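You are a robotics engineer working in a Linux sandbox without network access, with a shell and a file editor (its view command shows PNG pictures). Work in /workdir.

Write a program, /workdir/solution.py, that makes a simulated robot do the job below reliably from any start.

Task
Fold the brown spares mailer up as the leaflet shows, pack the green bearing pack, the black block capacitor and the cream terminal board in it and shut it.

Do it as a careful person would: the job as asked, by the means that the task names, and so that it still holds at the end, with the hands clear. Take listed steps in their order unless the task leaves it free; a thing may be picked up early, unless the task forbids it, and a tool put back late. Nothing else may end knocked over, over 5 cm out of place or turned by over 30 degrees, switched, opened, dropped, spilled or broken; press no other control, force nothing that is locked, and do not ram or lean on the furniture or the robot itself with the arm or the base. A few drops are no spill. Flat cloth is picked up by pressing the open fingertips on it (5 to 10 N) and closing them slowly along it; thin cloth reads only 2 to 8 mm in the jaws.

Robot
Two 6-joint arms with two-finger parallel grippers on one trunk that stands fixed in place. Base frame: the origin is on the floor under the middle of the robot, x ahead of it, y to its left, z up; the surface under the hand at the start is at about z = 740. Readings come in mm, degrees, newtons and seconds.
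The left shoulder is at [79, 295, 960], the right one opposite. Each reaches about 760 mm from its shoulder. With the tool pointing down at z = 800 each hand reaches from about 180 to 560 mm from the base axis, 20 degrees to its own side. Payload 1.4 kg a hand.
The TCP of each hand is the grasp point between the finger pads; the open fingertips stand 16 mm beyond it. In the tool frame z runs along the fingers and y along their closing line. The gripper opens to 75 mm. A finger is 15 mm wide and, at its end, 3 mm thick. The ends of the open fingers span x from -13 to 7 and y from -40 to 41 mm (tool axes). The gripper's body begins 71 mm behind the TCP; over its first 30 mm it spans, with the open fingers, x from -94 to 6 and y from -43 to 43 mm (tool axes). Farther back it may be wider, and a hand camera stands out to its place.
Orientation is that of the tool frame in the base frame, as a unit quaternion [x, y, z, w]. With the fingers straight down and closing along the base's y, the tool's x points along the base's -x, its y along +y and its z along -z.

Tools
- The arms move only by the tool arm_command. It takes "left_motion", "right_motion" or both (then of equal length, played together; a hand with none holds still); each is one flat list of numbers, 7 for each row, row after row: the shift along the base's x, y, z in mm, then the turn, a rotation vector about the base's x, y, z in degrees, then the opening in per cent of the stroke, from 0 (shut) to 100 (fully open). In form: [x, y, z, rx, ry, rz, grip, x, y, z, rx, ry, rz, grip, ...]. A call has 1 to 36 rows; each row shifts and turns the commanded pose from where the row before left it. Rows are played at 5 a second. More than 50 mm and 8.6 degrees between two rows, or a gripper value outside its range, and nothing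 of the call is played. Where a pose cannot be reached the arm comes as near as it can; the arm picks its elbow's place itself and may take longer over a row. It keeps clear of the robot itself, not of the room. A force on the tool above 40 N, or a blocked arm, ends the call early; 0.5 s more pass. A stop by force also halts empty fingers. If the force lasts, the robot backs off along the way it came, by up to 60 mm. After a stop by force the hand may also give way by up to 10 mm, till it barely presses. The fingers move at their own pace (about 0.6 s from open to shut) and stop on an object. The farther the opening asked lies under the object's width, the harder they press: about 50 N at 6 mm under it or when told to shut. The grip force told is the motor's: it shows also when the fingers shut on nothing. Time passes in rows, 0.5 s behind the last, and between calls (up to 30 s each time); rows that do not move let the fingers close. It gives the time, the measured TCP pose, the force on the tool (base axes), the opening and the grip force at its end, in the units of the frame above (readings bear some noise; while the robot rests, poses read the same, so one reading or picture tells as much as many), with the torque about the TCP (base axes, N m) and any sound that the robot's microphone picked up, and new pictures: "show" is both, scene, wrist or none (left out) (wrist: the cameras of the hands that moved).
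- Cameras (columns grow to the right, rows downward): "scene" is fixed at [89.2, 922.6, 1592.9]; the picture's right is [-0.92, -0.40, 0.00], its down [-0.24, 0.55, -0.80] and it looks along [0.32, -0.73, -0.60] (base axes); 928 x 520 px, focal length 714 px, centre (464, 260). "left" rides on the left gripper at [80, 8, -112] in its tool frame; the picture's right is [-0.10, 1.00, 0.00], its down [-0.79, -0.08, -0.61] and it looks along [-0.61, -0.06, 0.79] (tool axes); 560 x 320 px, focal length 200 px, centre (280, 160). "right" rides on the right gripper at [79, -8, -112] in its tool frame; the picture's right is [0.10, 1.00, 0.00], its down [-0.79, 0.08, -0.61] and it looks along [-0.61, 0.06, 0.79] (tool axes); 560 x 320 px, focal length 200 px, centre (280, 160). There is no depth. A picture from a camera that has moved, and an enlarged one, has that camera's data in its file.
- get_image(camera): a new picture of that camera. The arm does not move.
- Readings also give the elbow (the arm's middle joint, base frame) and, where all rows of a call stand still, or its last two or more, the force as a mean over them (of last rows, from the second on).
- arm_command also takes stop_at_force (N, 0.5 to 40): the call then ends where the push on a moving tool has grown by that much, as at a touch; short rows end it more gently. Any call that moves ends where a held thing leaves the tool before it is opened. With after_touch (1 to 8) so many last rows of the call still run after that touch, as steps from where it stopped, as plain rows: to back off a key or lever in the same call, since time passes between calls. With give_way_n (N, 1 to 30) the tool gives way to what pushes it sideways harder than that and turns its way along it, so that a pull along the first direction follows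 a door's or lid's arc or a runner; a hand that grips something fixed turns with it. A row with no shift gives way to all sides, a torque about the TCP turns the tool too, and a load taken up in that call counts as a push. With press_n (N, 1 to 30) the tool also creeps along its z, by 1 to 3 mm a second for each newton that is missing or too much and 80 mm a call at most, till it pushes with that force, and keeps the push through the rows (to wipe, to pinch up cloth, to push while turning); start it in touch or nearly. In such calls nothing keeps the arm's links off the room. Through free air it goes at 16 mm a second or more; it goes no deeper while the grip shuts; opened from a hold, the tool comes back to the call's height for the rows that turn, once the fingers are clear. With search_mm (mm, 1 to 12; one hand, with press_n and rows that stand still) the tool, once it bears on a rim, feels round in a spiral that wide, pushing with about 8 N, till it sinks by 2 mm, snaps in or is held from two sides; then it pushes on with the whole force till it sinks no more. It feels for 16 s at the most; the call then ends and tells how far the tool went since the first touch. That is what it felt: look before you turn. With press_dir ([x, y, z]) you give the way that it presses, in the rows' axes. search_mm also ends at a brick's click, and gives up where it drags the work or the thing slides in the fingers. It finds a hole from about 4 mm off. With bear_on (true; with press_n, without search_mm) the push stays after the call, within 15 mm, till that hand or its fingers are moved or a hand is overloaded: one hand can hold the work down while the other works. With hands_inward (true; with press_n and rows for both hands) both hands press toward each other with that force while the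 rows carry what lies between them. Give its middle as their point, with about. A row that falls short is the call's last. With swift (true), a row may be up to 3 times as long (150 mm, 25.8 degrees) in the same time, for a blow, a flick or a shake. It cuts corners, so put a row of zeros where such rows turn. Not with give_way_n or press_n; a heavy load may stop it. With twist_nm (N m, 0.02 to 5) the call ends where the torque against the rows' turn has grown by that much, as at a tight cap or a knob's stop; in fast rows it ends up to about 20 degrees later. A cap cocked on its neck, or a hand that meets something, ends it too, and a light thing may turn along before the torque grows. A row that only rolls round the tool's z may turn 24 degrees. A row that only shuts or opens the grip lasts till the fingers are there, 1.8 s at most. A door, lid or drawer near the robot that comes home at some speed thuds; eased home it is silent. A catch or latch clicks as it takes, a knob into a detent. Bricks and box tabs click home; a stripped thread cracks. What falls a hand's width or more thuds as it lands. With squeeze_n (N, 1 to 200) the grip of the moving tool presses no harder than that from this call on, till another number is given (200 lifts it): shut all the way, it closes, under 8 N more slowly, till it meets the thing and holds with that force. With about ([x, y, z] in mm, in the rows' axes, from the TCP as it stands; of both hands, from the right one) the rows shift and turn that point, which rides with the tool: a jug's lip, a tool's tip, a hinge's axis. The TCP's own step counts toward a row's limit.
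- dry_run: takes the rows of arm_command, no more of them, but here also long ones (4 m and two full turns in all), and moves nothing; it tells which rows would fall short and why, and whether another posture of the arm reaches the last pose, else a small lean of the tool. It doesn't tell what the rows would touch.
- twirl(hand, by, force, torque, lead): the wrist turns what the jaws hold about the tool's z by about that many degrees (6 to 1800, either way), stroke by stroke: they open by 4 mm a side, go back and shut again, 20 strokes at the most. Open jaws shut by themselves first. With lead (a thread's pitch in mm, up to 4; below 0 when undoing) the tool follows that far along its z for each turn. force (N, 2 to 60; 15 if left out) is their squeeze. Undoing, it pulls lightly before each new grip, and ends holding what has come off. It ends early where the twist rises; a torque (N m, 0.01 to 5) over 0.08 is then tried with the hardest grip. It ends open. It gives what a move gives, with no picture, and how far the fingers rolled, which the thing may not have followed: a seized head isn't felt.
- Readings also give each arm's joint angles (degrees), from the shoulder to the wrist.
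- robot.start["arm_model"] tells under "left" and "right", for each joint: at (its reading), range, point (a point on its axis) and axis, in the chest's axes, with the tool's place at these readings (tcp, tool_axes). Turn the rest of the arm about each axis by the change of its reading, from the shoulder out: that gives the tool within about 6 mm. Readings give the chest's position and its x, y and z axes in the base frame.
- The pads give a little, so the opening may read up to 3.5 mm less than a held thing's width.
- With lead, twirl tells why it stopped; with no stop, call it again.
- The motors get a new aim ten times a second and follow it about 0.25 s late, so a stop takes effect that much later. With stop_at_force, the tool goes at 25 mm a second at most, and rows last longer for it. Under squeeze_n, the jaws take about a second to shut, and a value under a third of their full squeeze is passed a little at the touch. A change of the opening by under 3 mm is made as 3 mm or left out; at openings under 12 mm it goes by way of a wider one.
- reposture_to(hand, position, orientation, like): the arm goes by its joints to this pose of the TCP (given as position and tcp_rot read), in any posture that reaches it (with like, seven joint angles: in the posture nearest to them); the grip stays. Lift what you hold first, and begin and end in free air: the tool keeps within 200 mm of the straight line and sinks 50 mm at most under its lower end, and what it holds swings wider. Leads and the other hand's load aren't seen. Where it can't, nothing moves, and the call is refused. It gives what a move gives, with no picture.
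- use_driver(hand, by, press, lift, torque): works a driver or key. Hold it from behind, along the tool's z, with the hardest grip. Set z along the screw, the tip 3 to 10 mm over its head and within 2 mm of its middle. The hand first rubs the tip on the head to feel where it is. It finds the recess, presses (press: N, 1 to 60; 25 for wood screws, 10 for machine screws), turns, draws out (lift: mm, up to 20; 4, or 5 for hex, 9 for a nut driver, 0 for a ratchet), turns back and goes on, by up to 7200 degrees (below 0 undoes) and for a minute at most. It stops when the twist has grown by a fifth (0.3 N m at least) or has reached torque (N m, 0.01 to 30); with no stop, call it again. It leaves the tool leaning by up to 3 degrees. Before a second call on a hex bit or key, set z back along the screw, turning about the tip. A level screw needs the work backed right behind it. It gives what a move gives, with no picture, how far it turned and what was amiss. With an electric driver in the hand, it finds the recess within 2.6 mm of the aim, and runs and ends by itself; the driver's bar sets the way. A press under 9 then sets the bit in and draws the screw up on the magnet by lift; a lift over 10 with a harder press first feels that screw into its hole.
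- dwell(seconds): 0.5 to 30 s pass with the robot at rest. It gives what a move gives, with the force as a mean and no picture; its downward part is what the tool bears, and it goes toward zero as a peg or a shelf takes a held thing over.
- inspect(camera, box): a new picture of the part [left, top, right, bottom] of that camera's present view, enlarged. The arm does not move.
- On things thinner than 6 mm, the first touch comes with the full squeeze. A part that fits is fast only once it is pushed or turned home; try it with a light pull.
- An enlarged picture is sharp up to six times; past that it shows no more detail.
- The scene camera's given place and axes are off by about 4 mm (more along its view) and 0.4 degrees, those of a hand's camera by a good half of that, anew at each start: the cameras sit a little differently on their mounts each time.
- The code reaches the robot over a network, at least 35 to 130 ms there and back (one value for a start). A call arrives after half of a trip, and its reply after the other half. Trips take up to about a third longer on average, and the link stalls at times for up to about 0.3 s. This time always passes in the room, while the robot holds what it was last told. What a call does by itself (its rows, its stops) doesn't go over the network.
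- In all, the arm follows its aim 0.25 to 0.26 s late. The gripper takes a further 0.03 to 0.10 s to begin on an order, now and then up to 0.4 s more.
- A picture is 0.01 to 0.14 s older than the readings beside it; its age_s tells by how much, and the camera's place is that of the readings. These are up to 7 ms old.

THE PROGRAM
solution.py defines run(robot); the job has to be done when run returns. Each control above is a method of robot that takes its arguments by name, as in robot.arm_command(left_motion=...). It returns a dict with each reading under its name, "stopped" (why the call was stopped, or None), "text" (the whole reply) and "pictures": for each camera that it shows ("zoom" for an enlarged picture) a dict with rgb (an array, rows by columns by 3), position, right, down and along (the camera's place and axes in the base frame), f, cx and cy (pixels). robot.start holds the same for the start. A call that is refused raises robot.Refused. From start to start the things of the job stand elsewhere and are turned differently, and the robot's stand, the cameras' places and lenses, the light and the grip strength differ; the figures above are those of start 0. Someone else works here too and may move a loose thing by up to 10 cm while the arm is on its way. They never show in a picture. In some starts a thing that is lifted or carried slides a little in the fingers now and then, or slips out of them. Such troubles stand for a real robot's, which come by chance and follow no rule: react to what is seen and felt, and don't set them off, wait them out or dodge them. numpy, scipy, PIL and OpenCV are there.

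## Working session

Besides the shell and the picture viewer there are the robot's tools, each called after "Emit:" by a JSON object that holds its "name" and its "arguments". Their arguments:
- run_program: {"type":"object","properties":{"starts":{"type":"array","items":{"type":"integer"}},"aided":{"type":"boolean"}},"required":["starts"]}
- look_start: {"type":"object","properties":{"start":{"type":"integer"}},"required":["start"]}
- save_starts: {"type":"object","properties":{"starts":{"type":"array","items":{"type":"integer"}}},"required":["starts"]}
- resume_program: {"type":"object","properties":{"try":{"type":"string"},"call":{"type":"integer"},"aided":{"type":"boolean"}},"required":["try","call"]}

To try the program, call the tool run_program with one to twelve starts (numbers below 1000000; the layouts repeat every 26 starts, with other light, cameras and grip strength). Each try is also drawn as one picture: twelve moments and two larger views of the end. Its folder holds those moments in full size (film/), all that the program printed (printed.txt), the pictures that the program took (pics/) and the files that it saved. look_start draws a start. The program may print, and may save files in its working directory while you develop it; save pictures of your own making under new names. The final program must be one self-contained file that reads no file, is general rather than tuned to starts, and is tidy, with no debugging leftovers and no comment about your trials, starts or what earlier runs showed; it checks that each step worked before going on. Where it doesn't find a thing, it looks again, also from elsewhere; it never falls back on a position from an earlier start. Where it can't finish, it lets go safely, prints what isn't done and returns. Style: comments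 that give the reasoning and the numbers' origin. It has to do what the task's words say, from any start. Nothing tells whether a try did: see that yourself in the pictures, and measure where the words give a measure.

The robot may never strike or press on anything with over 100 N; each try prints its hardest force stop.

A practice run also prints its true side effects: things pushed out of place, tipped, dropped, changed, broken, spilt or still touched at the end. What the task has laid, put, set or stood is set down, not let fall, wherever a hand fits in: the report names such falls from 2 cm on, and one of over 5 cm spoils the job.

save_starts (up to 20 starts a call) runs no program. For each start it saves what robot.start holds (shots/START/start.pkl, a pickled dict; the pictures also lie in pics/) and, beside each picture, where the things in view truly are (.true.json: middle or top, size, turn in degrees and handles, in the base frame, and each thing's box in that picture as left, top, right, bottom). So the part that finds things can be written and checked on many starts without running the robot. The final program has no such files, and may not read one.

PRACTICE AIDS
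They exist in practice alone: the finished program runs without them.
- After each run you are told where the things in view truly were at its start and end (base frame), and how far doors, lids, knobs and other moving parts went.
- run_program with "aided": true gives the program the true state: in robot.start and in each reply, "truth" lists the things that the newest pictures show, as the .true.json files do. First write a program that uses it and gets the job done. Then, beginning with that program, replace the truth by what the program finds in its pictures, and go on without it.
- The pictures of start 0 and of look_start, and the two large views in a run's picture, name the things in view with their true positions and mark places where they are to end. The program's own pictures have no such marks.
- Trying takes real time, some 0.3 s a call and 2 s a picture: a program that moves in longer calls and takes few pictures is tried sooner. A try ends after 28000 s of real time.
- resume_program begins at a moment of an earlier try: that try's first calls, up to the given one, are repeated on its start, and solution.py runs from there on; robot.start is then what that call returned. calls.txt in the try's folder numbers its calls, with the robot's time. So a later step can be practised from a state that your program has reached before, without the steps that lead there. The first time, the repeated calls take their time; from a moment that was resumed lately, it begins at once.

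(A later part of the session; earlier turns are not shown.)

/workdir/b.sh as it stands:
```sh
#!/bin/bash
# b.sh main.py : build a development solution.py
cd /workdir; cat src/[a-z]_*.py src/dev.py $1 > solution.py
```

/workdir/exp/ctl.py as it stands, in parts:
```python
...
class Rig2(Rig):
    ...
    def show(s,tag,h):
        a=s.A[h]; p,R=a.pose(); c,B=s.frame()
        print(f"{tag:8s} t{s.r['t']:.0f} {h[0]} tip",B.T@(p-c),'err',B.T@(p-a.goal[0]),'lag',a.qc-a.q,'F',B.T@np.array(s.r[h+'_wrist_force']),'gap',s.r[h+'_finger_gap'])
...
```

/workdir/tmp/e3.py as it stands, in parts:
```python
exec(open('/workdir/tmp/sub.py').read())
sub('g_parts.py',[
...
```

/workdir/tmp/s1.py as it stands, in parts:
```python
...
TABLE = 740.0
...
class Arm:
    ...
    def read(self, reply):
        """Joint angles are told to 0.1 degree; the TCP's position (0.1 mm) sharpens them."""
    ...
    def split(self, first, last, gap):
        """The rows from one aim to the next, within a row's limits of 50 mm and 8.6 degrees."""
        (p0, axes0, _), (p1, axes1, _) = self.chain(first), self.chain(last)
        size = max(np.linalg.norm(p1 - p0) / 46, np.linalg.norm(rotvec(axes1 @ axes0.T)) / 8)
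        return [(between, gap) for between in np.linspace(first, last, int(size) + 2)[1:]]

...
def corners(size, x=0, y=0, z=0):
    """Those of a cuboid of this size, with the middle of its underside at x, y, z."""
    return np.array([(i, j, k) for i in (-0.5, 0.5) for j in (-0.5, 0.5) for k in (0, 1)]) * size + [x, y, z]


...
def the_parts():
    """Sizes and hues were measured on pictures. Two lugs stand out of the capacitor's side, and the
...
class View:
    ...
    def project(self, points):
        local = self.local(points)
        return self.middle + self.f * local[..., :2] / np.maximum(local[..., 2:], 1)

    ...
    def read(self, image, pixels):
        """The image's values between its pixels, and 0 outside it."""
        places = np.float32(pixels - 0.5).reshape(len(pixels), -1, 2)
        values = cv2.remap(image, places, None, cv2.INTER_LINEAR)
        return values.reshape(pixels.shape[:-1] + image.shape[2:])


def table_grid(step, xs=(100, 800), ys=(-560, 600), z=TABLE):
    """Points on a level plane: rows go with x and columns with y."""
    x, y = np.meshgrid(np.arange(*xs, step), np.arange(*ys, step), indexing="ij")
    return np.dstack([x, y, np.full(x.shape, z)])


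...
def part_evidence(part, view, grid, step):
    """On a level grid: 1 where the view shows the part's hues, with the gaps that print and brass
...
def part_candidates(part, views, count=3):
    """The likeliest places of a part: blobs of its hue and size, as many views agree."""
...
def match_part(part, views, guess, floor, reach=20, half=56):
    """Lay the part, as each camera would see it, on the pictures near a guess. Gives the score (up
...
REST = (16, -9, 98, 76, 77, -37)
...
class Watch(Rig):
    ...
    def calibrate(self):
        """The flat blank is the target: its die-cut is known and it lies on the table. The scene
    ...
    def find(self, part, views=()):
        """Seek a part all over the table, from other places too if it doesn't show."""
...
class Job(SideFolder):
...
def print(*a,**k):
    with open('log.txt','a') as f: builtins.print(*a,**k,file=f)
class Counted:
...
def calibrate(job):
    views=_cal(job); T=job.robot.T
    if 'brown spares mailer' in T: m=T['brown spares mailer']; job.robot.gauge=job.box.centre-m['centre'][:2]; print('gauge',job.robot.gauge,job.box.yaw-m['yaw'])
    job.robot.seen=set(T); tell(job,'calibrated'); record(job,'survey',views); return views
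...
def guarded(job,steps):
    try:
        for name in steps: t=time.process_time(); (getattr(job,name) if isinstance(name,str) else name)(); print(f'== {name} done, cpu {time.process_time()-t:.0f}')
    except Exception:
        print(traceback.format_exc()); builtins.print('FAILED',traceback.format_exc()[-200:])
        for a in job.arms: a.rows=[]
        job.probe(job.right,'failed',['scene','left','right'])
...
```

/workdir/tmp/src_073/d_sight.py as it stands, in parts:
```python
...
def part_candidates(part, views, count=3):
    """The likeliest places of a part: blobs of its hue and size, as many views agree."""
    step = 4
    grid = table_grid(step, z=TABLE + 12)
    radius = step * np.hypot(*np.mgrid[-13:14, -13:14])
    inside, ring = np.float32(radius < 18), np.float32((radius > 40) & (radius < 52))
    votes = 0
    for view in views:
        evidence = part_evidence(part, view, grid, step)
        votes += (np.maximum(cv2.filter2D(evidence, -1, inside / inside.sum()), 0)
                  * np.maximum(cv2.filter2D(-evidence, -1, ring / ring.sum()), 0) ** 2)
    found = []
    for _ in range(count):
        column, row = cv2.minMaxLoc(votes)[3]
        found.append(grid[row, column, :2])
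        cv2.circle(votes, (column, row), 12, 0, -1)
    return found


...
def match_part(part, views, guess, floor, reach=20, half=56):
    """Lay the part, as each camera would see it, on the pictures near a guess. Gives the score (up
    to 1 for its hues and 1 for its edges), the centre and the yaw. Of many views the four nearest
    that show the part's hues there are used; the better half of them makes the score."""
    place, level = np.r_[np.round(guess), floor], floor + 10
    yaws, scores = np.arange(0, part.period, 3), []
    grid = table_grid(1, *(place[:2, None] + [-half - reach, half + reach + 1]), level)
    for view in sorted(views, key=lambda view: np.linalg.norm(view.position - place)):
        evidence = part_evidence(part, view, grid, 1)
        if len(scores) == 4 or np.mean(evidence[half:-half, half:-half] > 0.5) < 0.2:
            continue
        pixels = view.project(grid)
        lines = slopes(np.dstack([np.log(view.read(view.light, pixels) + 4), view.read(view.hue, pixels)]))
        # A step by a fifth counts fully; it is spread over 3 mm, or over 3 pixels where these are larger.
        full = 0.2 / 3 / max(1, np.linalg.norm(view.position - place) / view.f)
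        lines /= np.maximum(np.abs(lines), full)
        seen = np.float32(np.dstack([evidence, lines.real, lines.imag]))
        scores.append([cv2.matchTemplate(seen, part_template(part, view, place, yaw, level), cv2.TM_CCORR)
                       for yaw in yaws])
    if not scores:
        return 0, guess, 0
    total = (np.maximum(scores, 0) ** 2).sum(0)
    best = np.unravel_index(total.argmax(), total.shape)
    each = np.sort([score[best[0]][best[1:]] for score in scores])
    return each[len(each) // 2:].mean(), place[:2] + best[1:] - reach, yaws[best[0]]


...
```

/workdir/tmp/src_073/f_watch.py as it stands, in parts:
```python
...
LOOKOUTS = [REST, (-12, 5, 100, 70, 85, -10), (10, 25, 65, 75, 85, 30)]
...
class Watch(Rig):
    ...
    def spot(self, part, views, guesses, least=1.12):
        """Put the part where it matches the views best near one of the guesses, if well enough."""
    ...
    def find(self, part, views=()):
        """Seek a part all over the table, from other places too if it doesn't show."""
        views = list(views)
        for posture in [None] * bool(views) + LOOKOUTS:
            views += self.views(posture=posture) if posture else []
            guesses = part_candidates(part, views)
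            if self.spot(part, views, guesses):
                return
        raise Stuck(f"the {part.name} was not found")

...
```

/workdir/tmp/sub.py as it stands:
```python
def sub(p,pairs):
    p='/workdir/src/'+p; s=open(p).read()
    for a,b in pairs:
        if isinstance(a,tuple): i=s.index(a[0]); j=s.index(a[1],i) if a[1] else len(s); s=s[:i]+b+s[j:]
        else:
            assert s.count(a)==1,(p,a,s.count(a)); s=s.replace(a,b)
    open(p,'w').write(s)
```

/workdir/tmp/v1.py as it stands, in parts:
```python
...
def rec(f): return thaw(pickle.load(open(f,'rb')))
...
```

```bash
cd /workdir; cat src/h_place.py; sed -n 95,123p src/c_mailer.py
```

```text
# ------------------------------------------------------- bringing the blank in front of the robot

# Places on the right half of the flat blank's rim that a fingertip can push, with the bearing of
# the inward normal there.
RIM = [(40, -114.3, 90), (75, -114.3, 90), (137.3, -80, 180), (165, -53.3, 90), (190, -52, 90),
       (209, 0, 180), (212, 30, 180), (212, -30, 180), (165, 53.3, 270), (190, 52, 270),
       (137.3, 80, 180), (125.8, 182, 180), (105, 207.7, 251), (72.3, 245, 180), (30, 276, 270)]
GYRATION = 135.0    # the mean lever of the table's friction about the centroid
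DIG = 0.45          # rubber fingertips grip the table by about 1, so they jam near 1; see Arm.digs
OUTLINE = np.array([complex(*corner[:2]) for *_, outline in PANELS.values() for corner in outline])


def pushes():
    """Contact, inward normal, pole and turn of each push tried. While the fingertip sticks to the
    rim, friction's ellipsoidal limit surface makes the blank turn about a pole fixed in it."""
    found = []
    for x, y, bearing in RIM + [(-x, y, 180 - bearing) for x, y, bearing in RIM]:
        for slant in (-20, 0, 20):
            contact, force = complex(x, y), heading(bearing + slant)
            rate = (np.conj(contact - CENTROID) * force).imag / GYRATION ** 2
            pole = CENTROID + 1j * force / rate
            found += [(contact, heading(bearing), pole, np.sign(rate) * length / abs(contact - pole))
                      for length in (8, 16, 30, 50, 80, 120, 170)]
    contact, normal, pole, angle = np.array(found).T
    return contact, normal, pole, angle.real


class Placer(Handler):
    def flat_goal(self):
        """A place for the flat blank, clear of the leaflet and other things. Its wings are in easy
        reach at x = 380, but the front of its base has to be on the table."""
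        goals = (np.arange(HOME, 340, -5)[:, None] + 1j * np.arange(-25, 16, 10)).ravel()
        room = self.table.at(self.table.room, goals[:, None] + heading(-90) * OUTLINE).min(1)
        best = max(380, self.table.edge + 57)
        return goals[np.argmax(10 * np.minimum(room, 14) - np.abs(goals.real - best) - np.abs(goals.imag + 5))]

    def room(self):
        """The table's room with the parts counted as things in the way."""
        return np.min([self.table.room] + [np.abs(self.table.places - complex(*part.centre)) - 33
                                           for part in self.parts], axis=0)

    def ranked_pushes(self):
        """The pushes in the order of their worth, looking three pushes ahead."""
        contact, normal, pole, angle = pushes()
        feet = np.array([complex(*arm.points[0][:2]) for arm in self.arms])
        goal, edge, room = self.goal, self.table.edge, self.room()
        centre, yaw = np.array([complex(*self.box.centre)]), np.array([heading(self.box.yaw)])
        start = centre + yaw * CENTROID
        first, total, ranking = np.arange(len(pole))[None], 0, []
        for weight in (1, 1.5, 2):
            centre, yaw = centre[:, None], yaw[:, None]
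            path = [centre + yaw * (pole + (contact - pole) * np.exp(1j * angle * part))
                    for part in (0, 0.5, 1)]
            entry = self.table.at(room, path[0] - 18 * yaw * normal)
            poses = [(centre + yaw * pole * (1 - np.exp(1j * angle * part)), yaw * np.exp(1j * angle * part))
                     for part in (0.5, 1)]
            centre, yaw = poses[1]
            middle = centre + yaw * CENTROID
            span = np.abs(np.array(path)[..., None] - feet)
            fine = ((np.real(path).min(0) > max(edge + 15, 235)) & (entry > 14)
                    & ((span.max(0) < 570) & (span.min(0) > 230)).any(-1)
                    & (middle.real > min(edge + 70, start.real))
                    & (middle.real < max(goal.real + 90, start.real))
                    & (np.abs(middle.imag) < max(70, np.abs(start.imag))))
            off = middle - goal - heading(-90) * CENTROID
            cost = np.sqrt(off.real ** 2 + 0.3 * off.imag ** 2 + (150 * np.angle(yaw * 1j)) ** 2)
            total = np.where(fine, total + weight * np.maximum(cost, 4), np.inf).ravel()
            best = np.argsort(total)[:4000]
            for place, way in poses:
                rim = place.ravel()[best, None] + way.ravel()[best, None] * OUTLINE
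                total[best] += 8 * np.maximum(10 - self.table.at(room, rim), 0).sum(1)
            best = best[np.argsort(total[best])][:250]
            first, total = np.broadcast_to(first, fine.shape).ravel()[best, None], total[best, None]
            centre, yaw = centre.ravel()[best], yaw.ravel()[best]
            ranking = [*first[np.isfinite(total)], *ranking]
        return list(dict.fromkeys(ranking))

    def push_blank(self, skip):
        """One push at the rim, with the shut fingertips sliding on the table."""
        centre, yaw = complex(*self.box.centre), heading(self.box.yaw)
        for index in self.ranked_pushes()[skip:60]:
            contact, normal, pole, angle = (column[index] for column in pushes())
            track = [contact - 18 * normal] + [pole + (contact - 4 * normal - pole) * np.exp(1j * a)
                                               for a in np.linspace(0, angle, 5)]
            track = [np.array([p.real, p.imag, TABLE]) for p in centre + yaw * np.array(track)]
            for roll, lean in product((0, 70, -70), (5, -5, 15, 25, 35)):
                for arm in sorted(self.arms, key=lambda a: np.linalg.norm(a.points[0] - track[3])):
                    out = unit((track[3] - arm.points[0]) * [1, 1, 0])
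                    axes = attitude(out * sin(lean) - Z * cos(lean), turn(Z, roll) @ -out)
                    if (all(arm.reaches(p, axes) for p in (track[0], track[5], track[3],
                                                          track[0] + 60 * Z, track[5] + 90 * Z))
                            and all(arm.digs(a, axes, unit(b - a)) < DIG for a, b in zip(track, track[1:]))):
                        print('   push',arm.name,contact,lean,roll,'-> %.0f %.0f %.0f'%((q:=centre+yaw*pole*(1-np.exp(1j*angle))).real,q.imag,self.box.yaw+np.degrees(angle))); self.predicted=q,self.box.yaw+np.degrees(angle)  #d
                        return self.slide_tip(arm, [p + lowest(axes) * Z for p in track], axes)
        raise Stuck("no hand reaches a rim of the blank to push it into place")

    def slide_tip(self, arm, track, axes):
        self.give_room(arm)
        arm.swing(track[0] + 60 * Z, axes, gap=0).to(track[0] + 8 * Z)
        self.settle(arm, 3)
        arm.to(track[0], speed=LANDING).to(push=-6 * Z)
        for a, b in zip(track, track[1:]):
            arm.to(b, push=-6 * Z + 5 * unit(b - a), speed=70)
        arm.wait(1).to(push=-4 * Z).to(by=3 * Z - 3 * unit(track[-1] - track[-2]))
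        self.lift(arm)

    def place_blank(self):
        """Turn the front wall toward the robot, where both hands reach all of the mailer."""
        skip = 0
        self.look_flat()
        for _ in range(25):
            before = self.box
            off = complex(*before.centre) - self.goal
            if abs(off.real) < 8 and abs(off.imag) < 22 and abs(wrap(before.yaw + 90)) < 5:
                return
            pushed = self.attempt(self.push_blank, skip)
            self.look_flat()
            moved = np.linalg.norm(self.box.centre - before.centre) + 2 * abs(wrap(self.box.yaw - before.yaw))
            skip = 0 if pushed and moved > 2.5 else skip + 1
        raise Stuck("the blank could not be pushed into place")

    def set_out(self):
        views = self.calibrate()
        for part in self.parts:
            self.find(part, views)
        self.table = Table(views, self.box, self.parts)
        self.goal = self.flat_goal()
        print('edge', self.table.edge, 'goal', self.goal)  #d
        self.park(self.goal)
        self.place_blank()

def corners(size, x=0, y=0, z=0):
    """Those of a cuboid of this size, with the middle of its underside at x, y, z."""
    return np.array([(i, j, k) for i in (-0.5, 0.5) for j in (-0.5, 0.5) for k in (0, 1)]) * size + [x, y, z]


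class Part:
    """A thing to pack: its length, width and height, the cuboids that it is made of, its hues and
    where it lies."""

    def __init__(self, name, size, solids, period, hues, gaps, bleed):
        self.name, self.size, self.solids = name, np.array(size, float), solids
        self.period = period    # the turn after which it looks the same
        self.hues = hues
        self.gaps = gaps        # the width of the marks on it that have other hues
        self.bleed = bleed      # pixels by which its hues spread beyond its outline
        self.centre, self.yaw, self.floor = None, 0.0, TABLE


def the_parts():
    """Sizes and hues were measured on pictures. Two lugs stand out of the capacitor's side, and the
    board's brass studs, too thin to count, stand 7 mm over its slab."""
    lugs = [corners((5, LUGS, 2), x, 16.5, 12) for x in (-14, 14)]
    return [Part("green bearing pack", (50, 50, 18), [corners((50, 50, 18))], 90,
                 [GREEN, PALE_GREEN], 26, 1.6),
            Part("black block capacitor", (47, 42, 21), [corners((47, 33, 21), y=-LUGS / 2), *lugs],
                 360, [GREY], 0, 0.2),
            Part("cream terminal board", (56, 36, 23), [corners((56, 36, 16))], 180,
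                 [CREAM, BRASS], 30, 1.2)]
```

```bash
cd /workdir; cat tmp/v1.py | head -20; cat > tmp/v11.py <<'E'
exec(open('/workdir/tmp/v1.py').read())
import glob
fs=sorted(glob.glob('/workdir/runs/07*/survey*.pkl'))[int(sys.argv[1])::2]
for fn in fs:
    D=rec(fn); V=D['views']; T=D['T']; out=[]
    for part in the_parts()[1:2]:
        t=np.array(T[part.name]['centre'][:2])+D['gauge']
        G=part_candidates(part,V,5); r=[]
        for g in G:
            s,c,y=match_part(part,V,g,TABLE); r.append('%s%.2f'%('*' if np.linalg.norm(c-t)<15 else '',s)+('' if np.linalg.norm(c-t)<15 else '(%d,%d)'%tuple(c)))
        out.append(' '.join(r)+' true %d,%d'%tuple(t))
    builtins.print(fn.split('/')[-2],' | '.join(out),flush=True)
E
(OMP_NUM_THREADS=1 timeout 500 python3 tmp/v11.py 0 > tmp/o0.txt &  OMP_NUM_THREADS=1 timeout 500 python3 tmp/v11.py 1 > tmp/o1.txt; wait); cat tmp/o0.txt tmp/o1.txt | sort
```

```text
import sys,glob,re,os
exec(''.join(open(f).read() for f in sorted(glob.glob('/workdir/src/[a-z]_*.py'))+['/workdir/src/dev.py'])); print=builtins.print
def rec(f): return thaw(pickle.load(open(f,'rb')))
def draw(box,views,name='/workdir/tmp/m.png',more=()):
    rows=[]
    for b in (box,*more):
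        I=[]
        for v in views:
            im=cv2.imdecode(v.args[0]['png'],1); k=560/im.shape[1]; im=cv2.resize(im,None,fx=k,fy=k); e=Edges(b,v)
            if len(e.points):
                px=max(1.5,2*np.median(e.scale)); off,found=e.matches(px); ok=found&(np.abs(off)<.6*px+.4)
                for p,o,fr in zip(e.pixels,ok,e.free): cv2.circle(im,tuple(int(x) for x in p*k),1,((0,255,0) if o else (0,0,255)) if fr else ((255,255,0) if o else (255,0,255)),-1)
            I.append(np.pad(im[:400],((0,max(0,400-len(im))),(0,0),(0,0))))
        rows.append(np.hstack(I))
    cv2.imwrite(name,np.vstack(rows))
073_start26 *1.61 0.33(634,-133) 0.61(640,-225) 0.46(665,-72) 0.73(816,-218) true 434,217
073_start27 *1.31 0.31(696,-141) 0.74(724,-230) 0.58(345,-167) 1.22(804,-340) true 540,202
073_start28 *1.46 0.36(699,-92) 0.41(816,-378) 0.60(724,-188) 0.46(717,-32) true 525,326
073_start30 *1.33 0.42(739,56) 0.68(761,-46) 0.80(723,-432) 0.47(764,128) true 502,398
073_start32 *1.51 0.56(754,20) 0.62(771,-62) 1.28(576,328) 0.39(780,84) true 564,292
073_start33 *1.45 0.37(684,-59) 0.92(807,-255) 0.35(709,22) 0.47(699,-108) true 505,350
073_start34 *1.21 0.77(812,-107) 0.55(791,-32) 0.53(800,14) 0.49(816,64) true 609,263
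073_start37 *1.27 0.55(813,46) 0.51(792,11) 0.81(816,-158) 0.49(815,165) true 626,227
073_start38 *1.48 0.66(814,243) 0.47(759,-35) 0.46(810,156) 0.55(772,-124) true 658,371
073_start41 *1.39 0.72(796,-187) 0.58(598,-573) 0.61(783,191) 0.29(770,-116) true 510,284
073_start44 *1.37 0.75(804,88) 0.74(814,-285) 0.46(810,-115) 0.41(779,-175) true 691,115
073_start48 0.35(710,-12) *1.44 0.79(794,-260) 0.49(711,34) 0.68(704,-122) true 284,346
074_start55 *1.14 0.42(653,-197) 0.72(688,-275) 0.55(665,41) 0.60(671,-41) true 415,239
074_start57 0.39(744,-115) 0.50(776,-173) 0.39(737,-44) 0.56(716,173) 0.64(504,-72) true 473,459
074_start61 *1.48 0.34(616,-13) 0.62(647,-72) 0.50(660,57) 0.49(666,200) true 497,369
074_start65 *1.10 0.47(707,-170) 0.75(744,-244) 0.43(815,-364) 0.56(692,127) true 389,338
074_start68 *1.25 0.34(673,-70) 0.60(684,-177) 0.85(560,-540) 0.72(808,-336) true 588,395
074_start71 *1.52 0.41(625,-201) 0.62(651,-282) 0.60(648,30) 0.42(651,-136) true 521,255
074_start72 *1.60 0.34(661,-37) 0.72(681,-140) 0.36(668,12) 0.94(791,6) true 261,277
074_start73 *1.31 0.40(711,-29) 0.85(780,-368) 0.42(812,-305) 0.47(744,-102) true 470,362
074_start74 0.42(810,-292) 0.37(693,-13) *1.38 0.50(701,42) 0.67(691,-112) true 275,355
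074_start75 *1.58 0.32(678,12) 0.60(676,-48) 0.46(680,95) 0.51(254,96) true 487,319
074_start76 *1.48 0.33(719,-200) 0.74(747,-306) 0.35(713,-192) 1.30(600,172) true 613,196
074_start77 *1.59 0.42(711,-49) 0.49(742,12) 0.74(816,-310) 0.57(731,-145) true 338,197
```

```bash
cd /workdir; cat > tmp/v12.py <<'E'
exec(open('/workdir/tmp/v1.py').read())
rows=[]
for run in sys.argv[1:]:
    D=rec(glob.glob(f'/workdir/runs/{run}/survey*.pkl')[0]); V=D['views']; T=D['T']; part=the_parts()[1]
    t=np.r_[np.array(T[part.name]['centre'][:2])+D['gauge'],TABLE+10]
    I=[];J=[]
    for v in V:
        px=v.project(t)
        if (px>0).all() and (px<v.size).all():
            g=table_grid(1,(t[0]-60,t[0]+60),(t[1]-60,t[1]+60),TABLE+12)[:120,:120]
            im=cv2.imdecode(v.args[0]['png'],1)
            I.append(np.uint8(np.clip(v.read(np.float32(im),v.project(g))*2.0,0,255))); e=part_evidence(part,v,g,1)
            J.append(np.uint8(np.dstack([e*127+128]*3)))
            cv2.putText(I[-1],'%d'%np.linalg.norm(v.position-t),(2,12),0,.4,(0,255,255))
    pad=lambda L:np.hstack((L+[np.zeros((120,120,3),np.uint8)]*12)[:12])
    rows+=[pad(I),pad(J)]; print(run,len(V),len(I))
cv2.imwrite('/workdir/tmp/m.png',np.vstack(rows))
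E
python3 tmp/v12.py 074_start57 074_start65 074_start74 074_start55; grep -n "GREY\|BROWN =\|BARE =" src/*.py
```

```text
074_start57 26 9
074_start65 26 15
074_start74 24 12
074_start55 23 20
src/a_base.py:22:BARE = (0.02, 0), (0.22, 0.11)
src/a_base.py:23:BROWN = (0.51, 0.17), (0.2, 0.17)
src/a_base.py:26:GREY = (0.32, -0.08), (0.2, 0.11)
src/c_mailer.py:121:                 360, [GREY], 0, 0.2),
```

View /workdir/tmp/m.png

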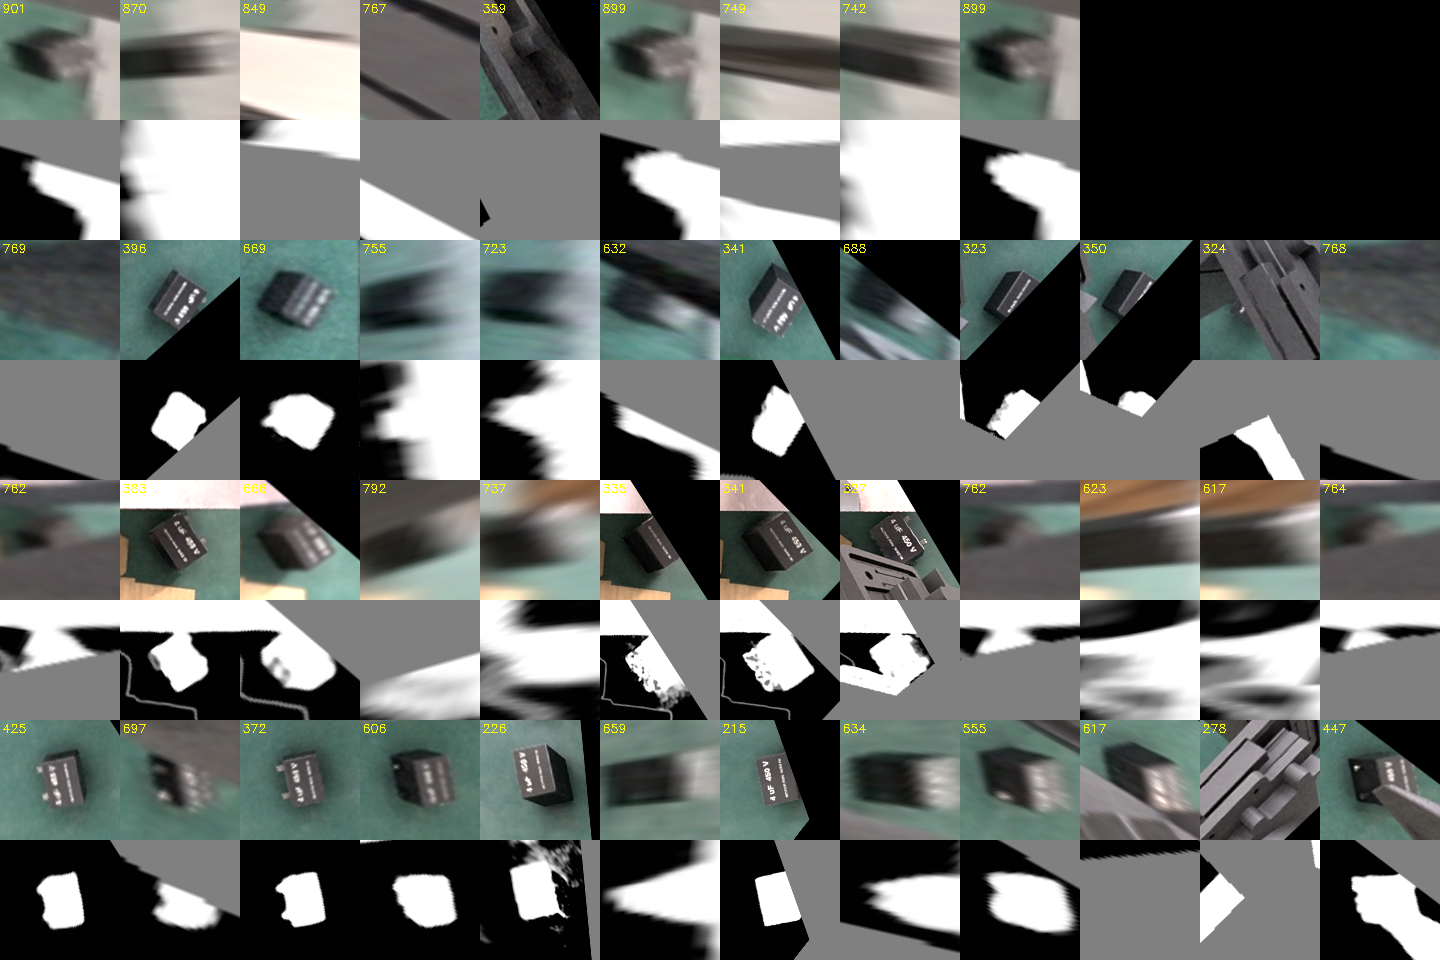

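```bash
cd /workdir; cp -r src tmp/src_074; cat > tmp/e.py <<'E'
exec(open('/workdir/tmp/sub.py').read())
sub('f_watch.py',[('''        """Seek a part all over the table, from other places too if it doesn't show."""
        views = list(views)
        for posture in [None] * bool(views) + LOOKOUTS:
            views += self.views(posture=posture) if posture else []
            guesses = part_candidates(part, views)
            if self.spot(part, views, guesses):
                return
        raise''','''        """Seek a part all over the table, from other places too if it doesn't show. A far part
        covers few pixels, so the likeliest places are also looked at enlarged."""
        if views and self.spot(part, views, part_candidates(part, views)):
            return
        views = []
        for posture in LOOKOUTS:
            views += self.views(posture=posture)
            guesses = part_candidates(part, views)
            if self.spot(part, views, guesses):
                return
            for guess in guesses:
                if self.spot(part, self.views(corners((150, 150, 25), *guess, TABLE), posture), [guess]):
                    return
        raise''')])
sub('d_sight.py',[('''    for view in sorted(views, key=lambda view: np.linalg.norm(view.position - place)):
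''','''
    def remoteness(view):       # the picture's border or a hand across the place spoils a near view
        shown = view.read(view.shown, view.project(grid[40:-40:6, 40:-40:6])).mean()
        return np.linalg.norm(view.position - place) * (7 - 6 * shown)

    for view in sorted(views, key=remoteness):
'''),('''    grid = table_grid(step, z=TABLE + 12)
    radius''','''    grid = table_grid(step, z=TABLE + 12)
    radius''')])
E
python3 tmp/e.py; sed -i 's/the_parts()\[1:2\]/the_parts()/; s/part_candidates(part,V,5)/part_candidates(part,V,3)/' tmp/v11.py; (OMP_NUM_THREADS=1 timeout 560 python3 tmp/v11.py 0 > tmp/o0.txt &  OMP_NUM_THREADS=1 timeout 560 python3 tmp/v11.py 1 > tmp/o1.txt; wait); cat tmp/o0.txt tmp/o1.txt | sort | sed -E 's/ true [-0-9,]+//g'
```

```text
073_start26 *1.70 1.02(511,212) 1.23(533,264) | *1.61 0.33(634,-133) 0.69(641,-233) | *1.80 1.04(440,223) 0.31(424,-178)
073_start27 *1.82 1.14(378,224) 0.00(700,-560) | *1.42 0.31(696,-141) 0.74(724,-230) | 0.93(389,263) 0.21(600,64) *1.38
073_start28 *1.72 1.13(422,208) 1.48(430,264) | *1.46 0.35(697,-117) 0.41(816,-378) | 0.98(416,-267) *1.51 0.27(468,124)
073_start30 1.35(376,460) *1.39 1.02(372,416) | *1.50 0.37(739,56) 0.72(760,-29) | *1.37 0.00(796,444) 0.70(566,-52)
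073_start32 *1.73 1.27(453,304) 1.54(463,376) | *1.61 0.56(754,20) 0.95(776,-68) | *1.69 0.00(796,400) 0.61(536,-242)
073_start33 1.25(329,416) *1.42 1.36(327,488) | *1.47 0.37(684,-59) 0.92(807,-255) | *1.31 0.47(414,139) 0.24(561,-115)
073_start34 *1.58 *1.43 1.26(514,344) | *1.24 0.77(812,-107) 0.57(796,-57) | *1.72 0.99(619,258) 0.35(678,248)
073_start37 *1.18 0.68(468,371) *1.08 | *1.33 0.55(813,46) 0.48(784,-10) | *1.81 0.66(631,235) 0.56(336,-7)
073_start38 *1.73 1.08(545,240) 1.09(565,292) | *1.48 0.69(813,241) 0.55(755,-54) | *1.71 0.19(420,-125) 0.33(644,131)
073_start41 *1.65 1.54(394,324) 1.05(388,268) | *1.34 0.86(794,-188) 0.58(598,-573) | 0.69(811,334) 0.94(525,303) *1.37
073_start44 *1.73 1.13(505,228) 0.97(526,292) | *1.47 0.75(804,88) 0.74(814,-285) | 0.75(435,-223) *1.49 0.00(796,84)
073_start48 *1.48 1.56(397,384) 1.01(396,324) | 0.33(702,-25) *1.46 0.79(794,-260) | *1.73 0.61(457,268) 0.30(529,222)
074_start55 *1.59 1.03(299,180) 0.99(295,236) | *1.59 0.31(661,-199) 0.77(687,-275) | *1.40 0.51(775,232) 0.58(706,247)
074_start57 *1.76 1.60(570,336) 1.34(544,272) | 0.41(749,-118) 0.56(769,-176) 0.41(732,-84) | *1.78 0.39(365,241) 0.00(796,384)
074_start61 *1.53 1.22(331,392) 0.00(332,324) | *1.48 0.34(616,-13) 0.69(657,-93) | *1.80 0.25(501,-70) 0.41(438,264)
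074_start65 *1.68 1.42(479,256) 1.36(491,308) | *1.42 0.45(705,-179) 0.75(744,-245) | *1.61 0.38(378,224) 0.30(525,170)
074_start68 *1.77 1.36(553,252) 1.29(530,204) | *1.25 0.33(686,-73) 0.76(684,-178) | *1.75 0.35(356,230) 0.30(425,270)
074_start71 *1.80 1.14(305,252) 0.37(328,288) | *1.52 0.33(627,-199) 0.78(657,-289) | *1.57 0.89(309,285) 0.22(553,125)
074_start72 *1.71 1.20(376,264) 1.26(379,328) | *1.54 0.33(661,-36) 0.68(680,-140) | *1.83 0.97(258,282) 0.52(791,320)
074_start73 *1.80 1.34(328,312) 0.72(343,264) | *1.31 0.38(712,-24) 0.85(780,-368) | *1.75 0.28(551,186) 0.32(411,260)
074_start74 *1.45 1.34(389,392) 0.00(368,320) | 0.42(810,-292) 0.34(692,-7) *1.37 | *1.69 0.68(449,288) 0.41(543,248)
074_start75 *1.81 1.22(277,320) 0.00(716,332) | *1.58 0.32(678,12) 0.83(687,-51) | *1.72 0.51(498,194) 0.73(300,166)
074_start76 *1.80 0.87(457,196) 1.14(474,252) | *1.45 0.34(719,-221) 0.74(747,-306) | 0.00(796,248) 0.39(561,83) 0.29(606,-12)
074_start77 *1.78 1.02(356,268) 1.23(360,324) | *1.59 0.40(714,-69) 0.51(743,12) | *1.28 0.54(426,179) 0.24(573,-114)
```

```bash
cd /workdir; cat > t/f.py <<'E'
def run(robot):
    job=Job(Counted(robot))
    def test():
        views=job.calibrate(); T=job.robot.T; S=Job.spot; Job.spot=_spot
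        for part in job.parts: job.find(part,views); print('  FOUND',part.name,part.centre-job.robot.gauge-job.robot.T[part.name]['centre'][:2])
        views=[]
        for posture in LOOKOUTS:
            views+=job.views(posture=posture); print('POSTURE',posture)
            for part in job.parts:
                t=np.array(T[part.name]['centre'][:2])+job.robot.gauge; G=part_candidates(part,views); r=[]
                for k,g in enumerate(G):
                    s,c,y=match_part(part,views,g,TABLE); r.append('%s%.2f'%('*' if np.linalg.norm(c-t)<15 else '',s)+('' if np.linalg.norm(c-t)<15 else '(%d,%d)'%tuple(c)))
                    if part.name[0]=='b' or (k==0 and posture==REST):
                        V=job.views(corners((150,150,25),*g,TABLE),posture); s,c,y=match_part(part,V,g,TABLE); r[-1]+='/z%s%.2f'%('*' if np.linalg.norm(c-t)<15 else '',s)
                print('  ',part.name[:5],' '.join(r),'true',t)
    guarded(job,[test])
E
./b.sh t/f.py
```

```text
(no output)
```

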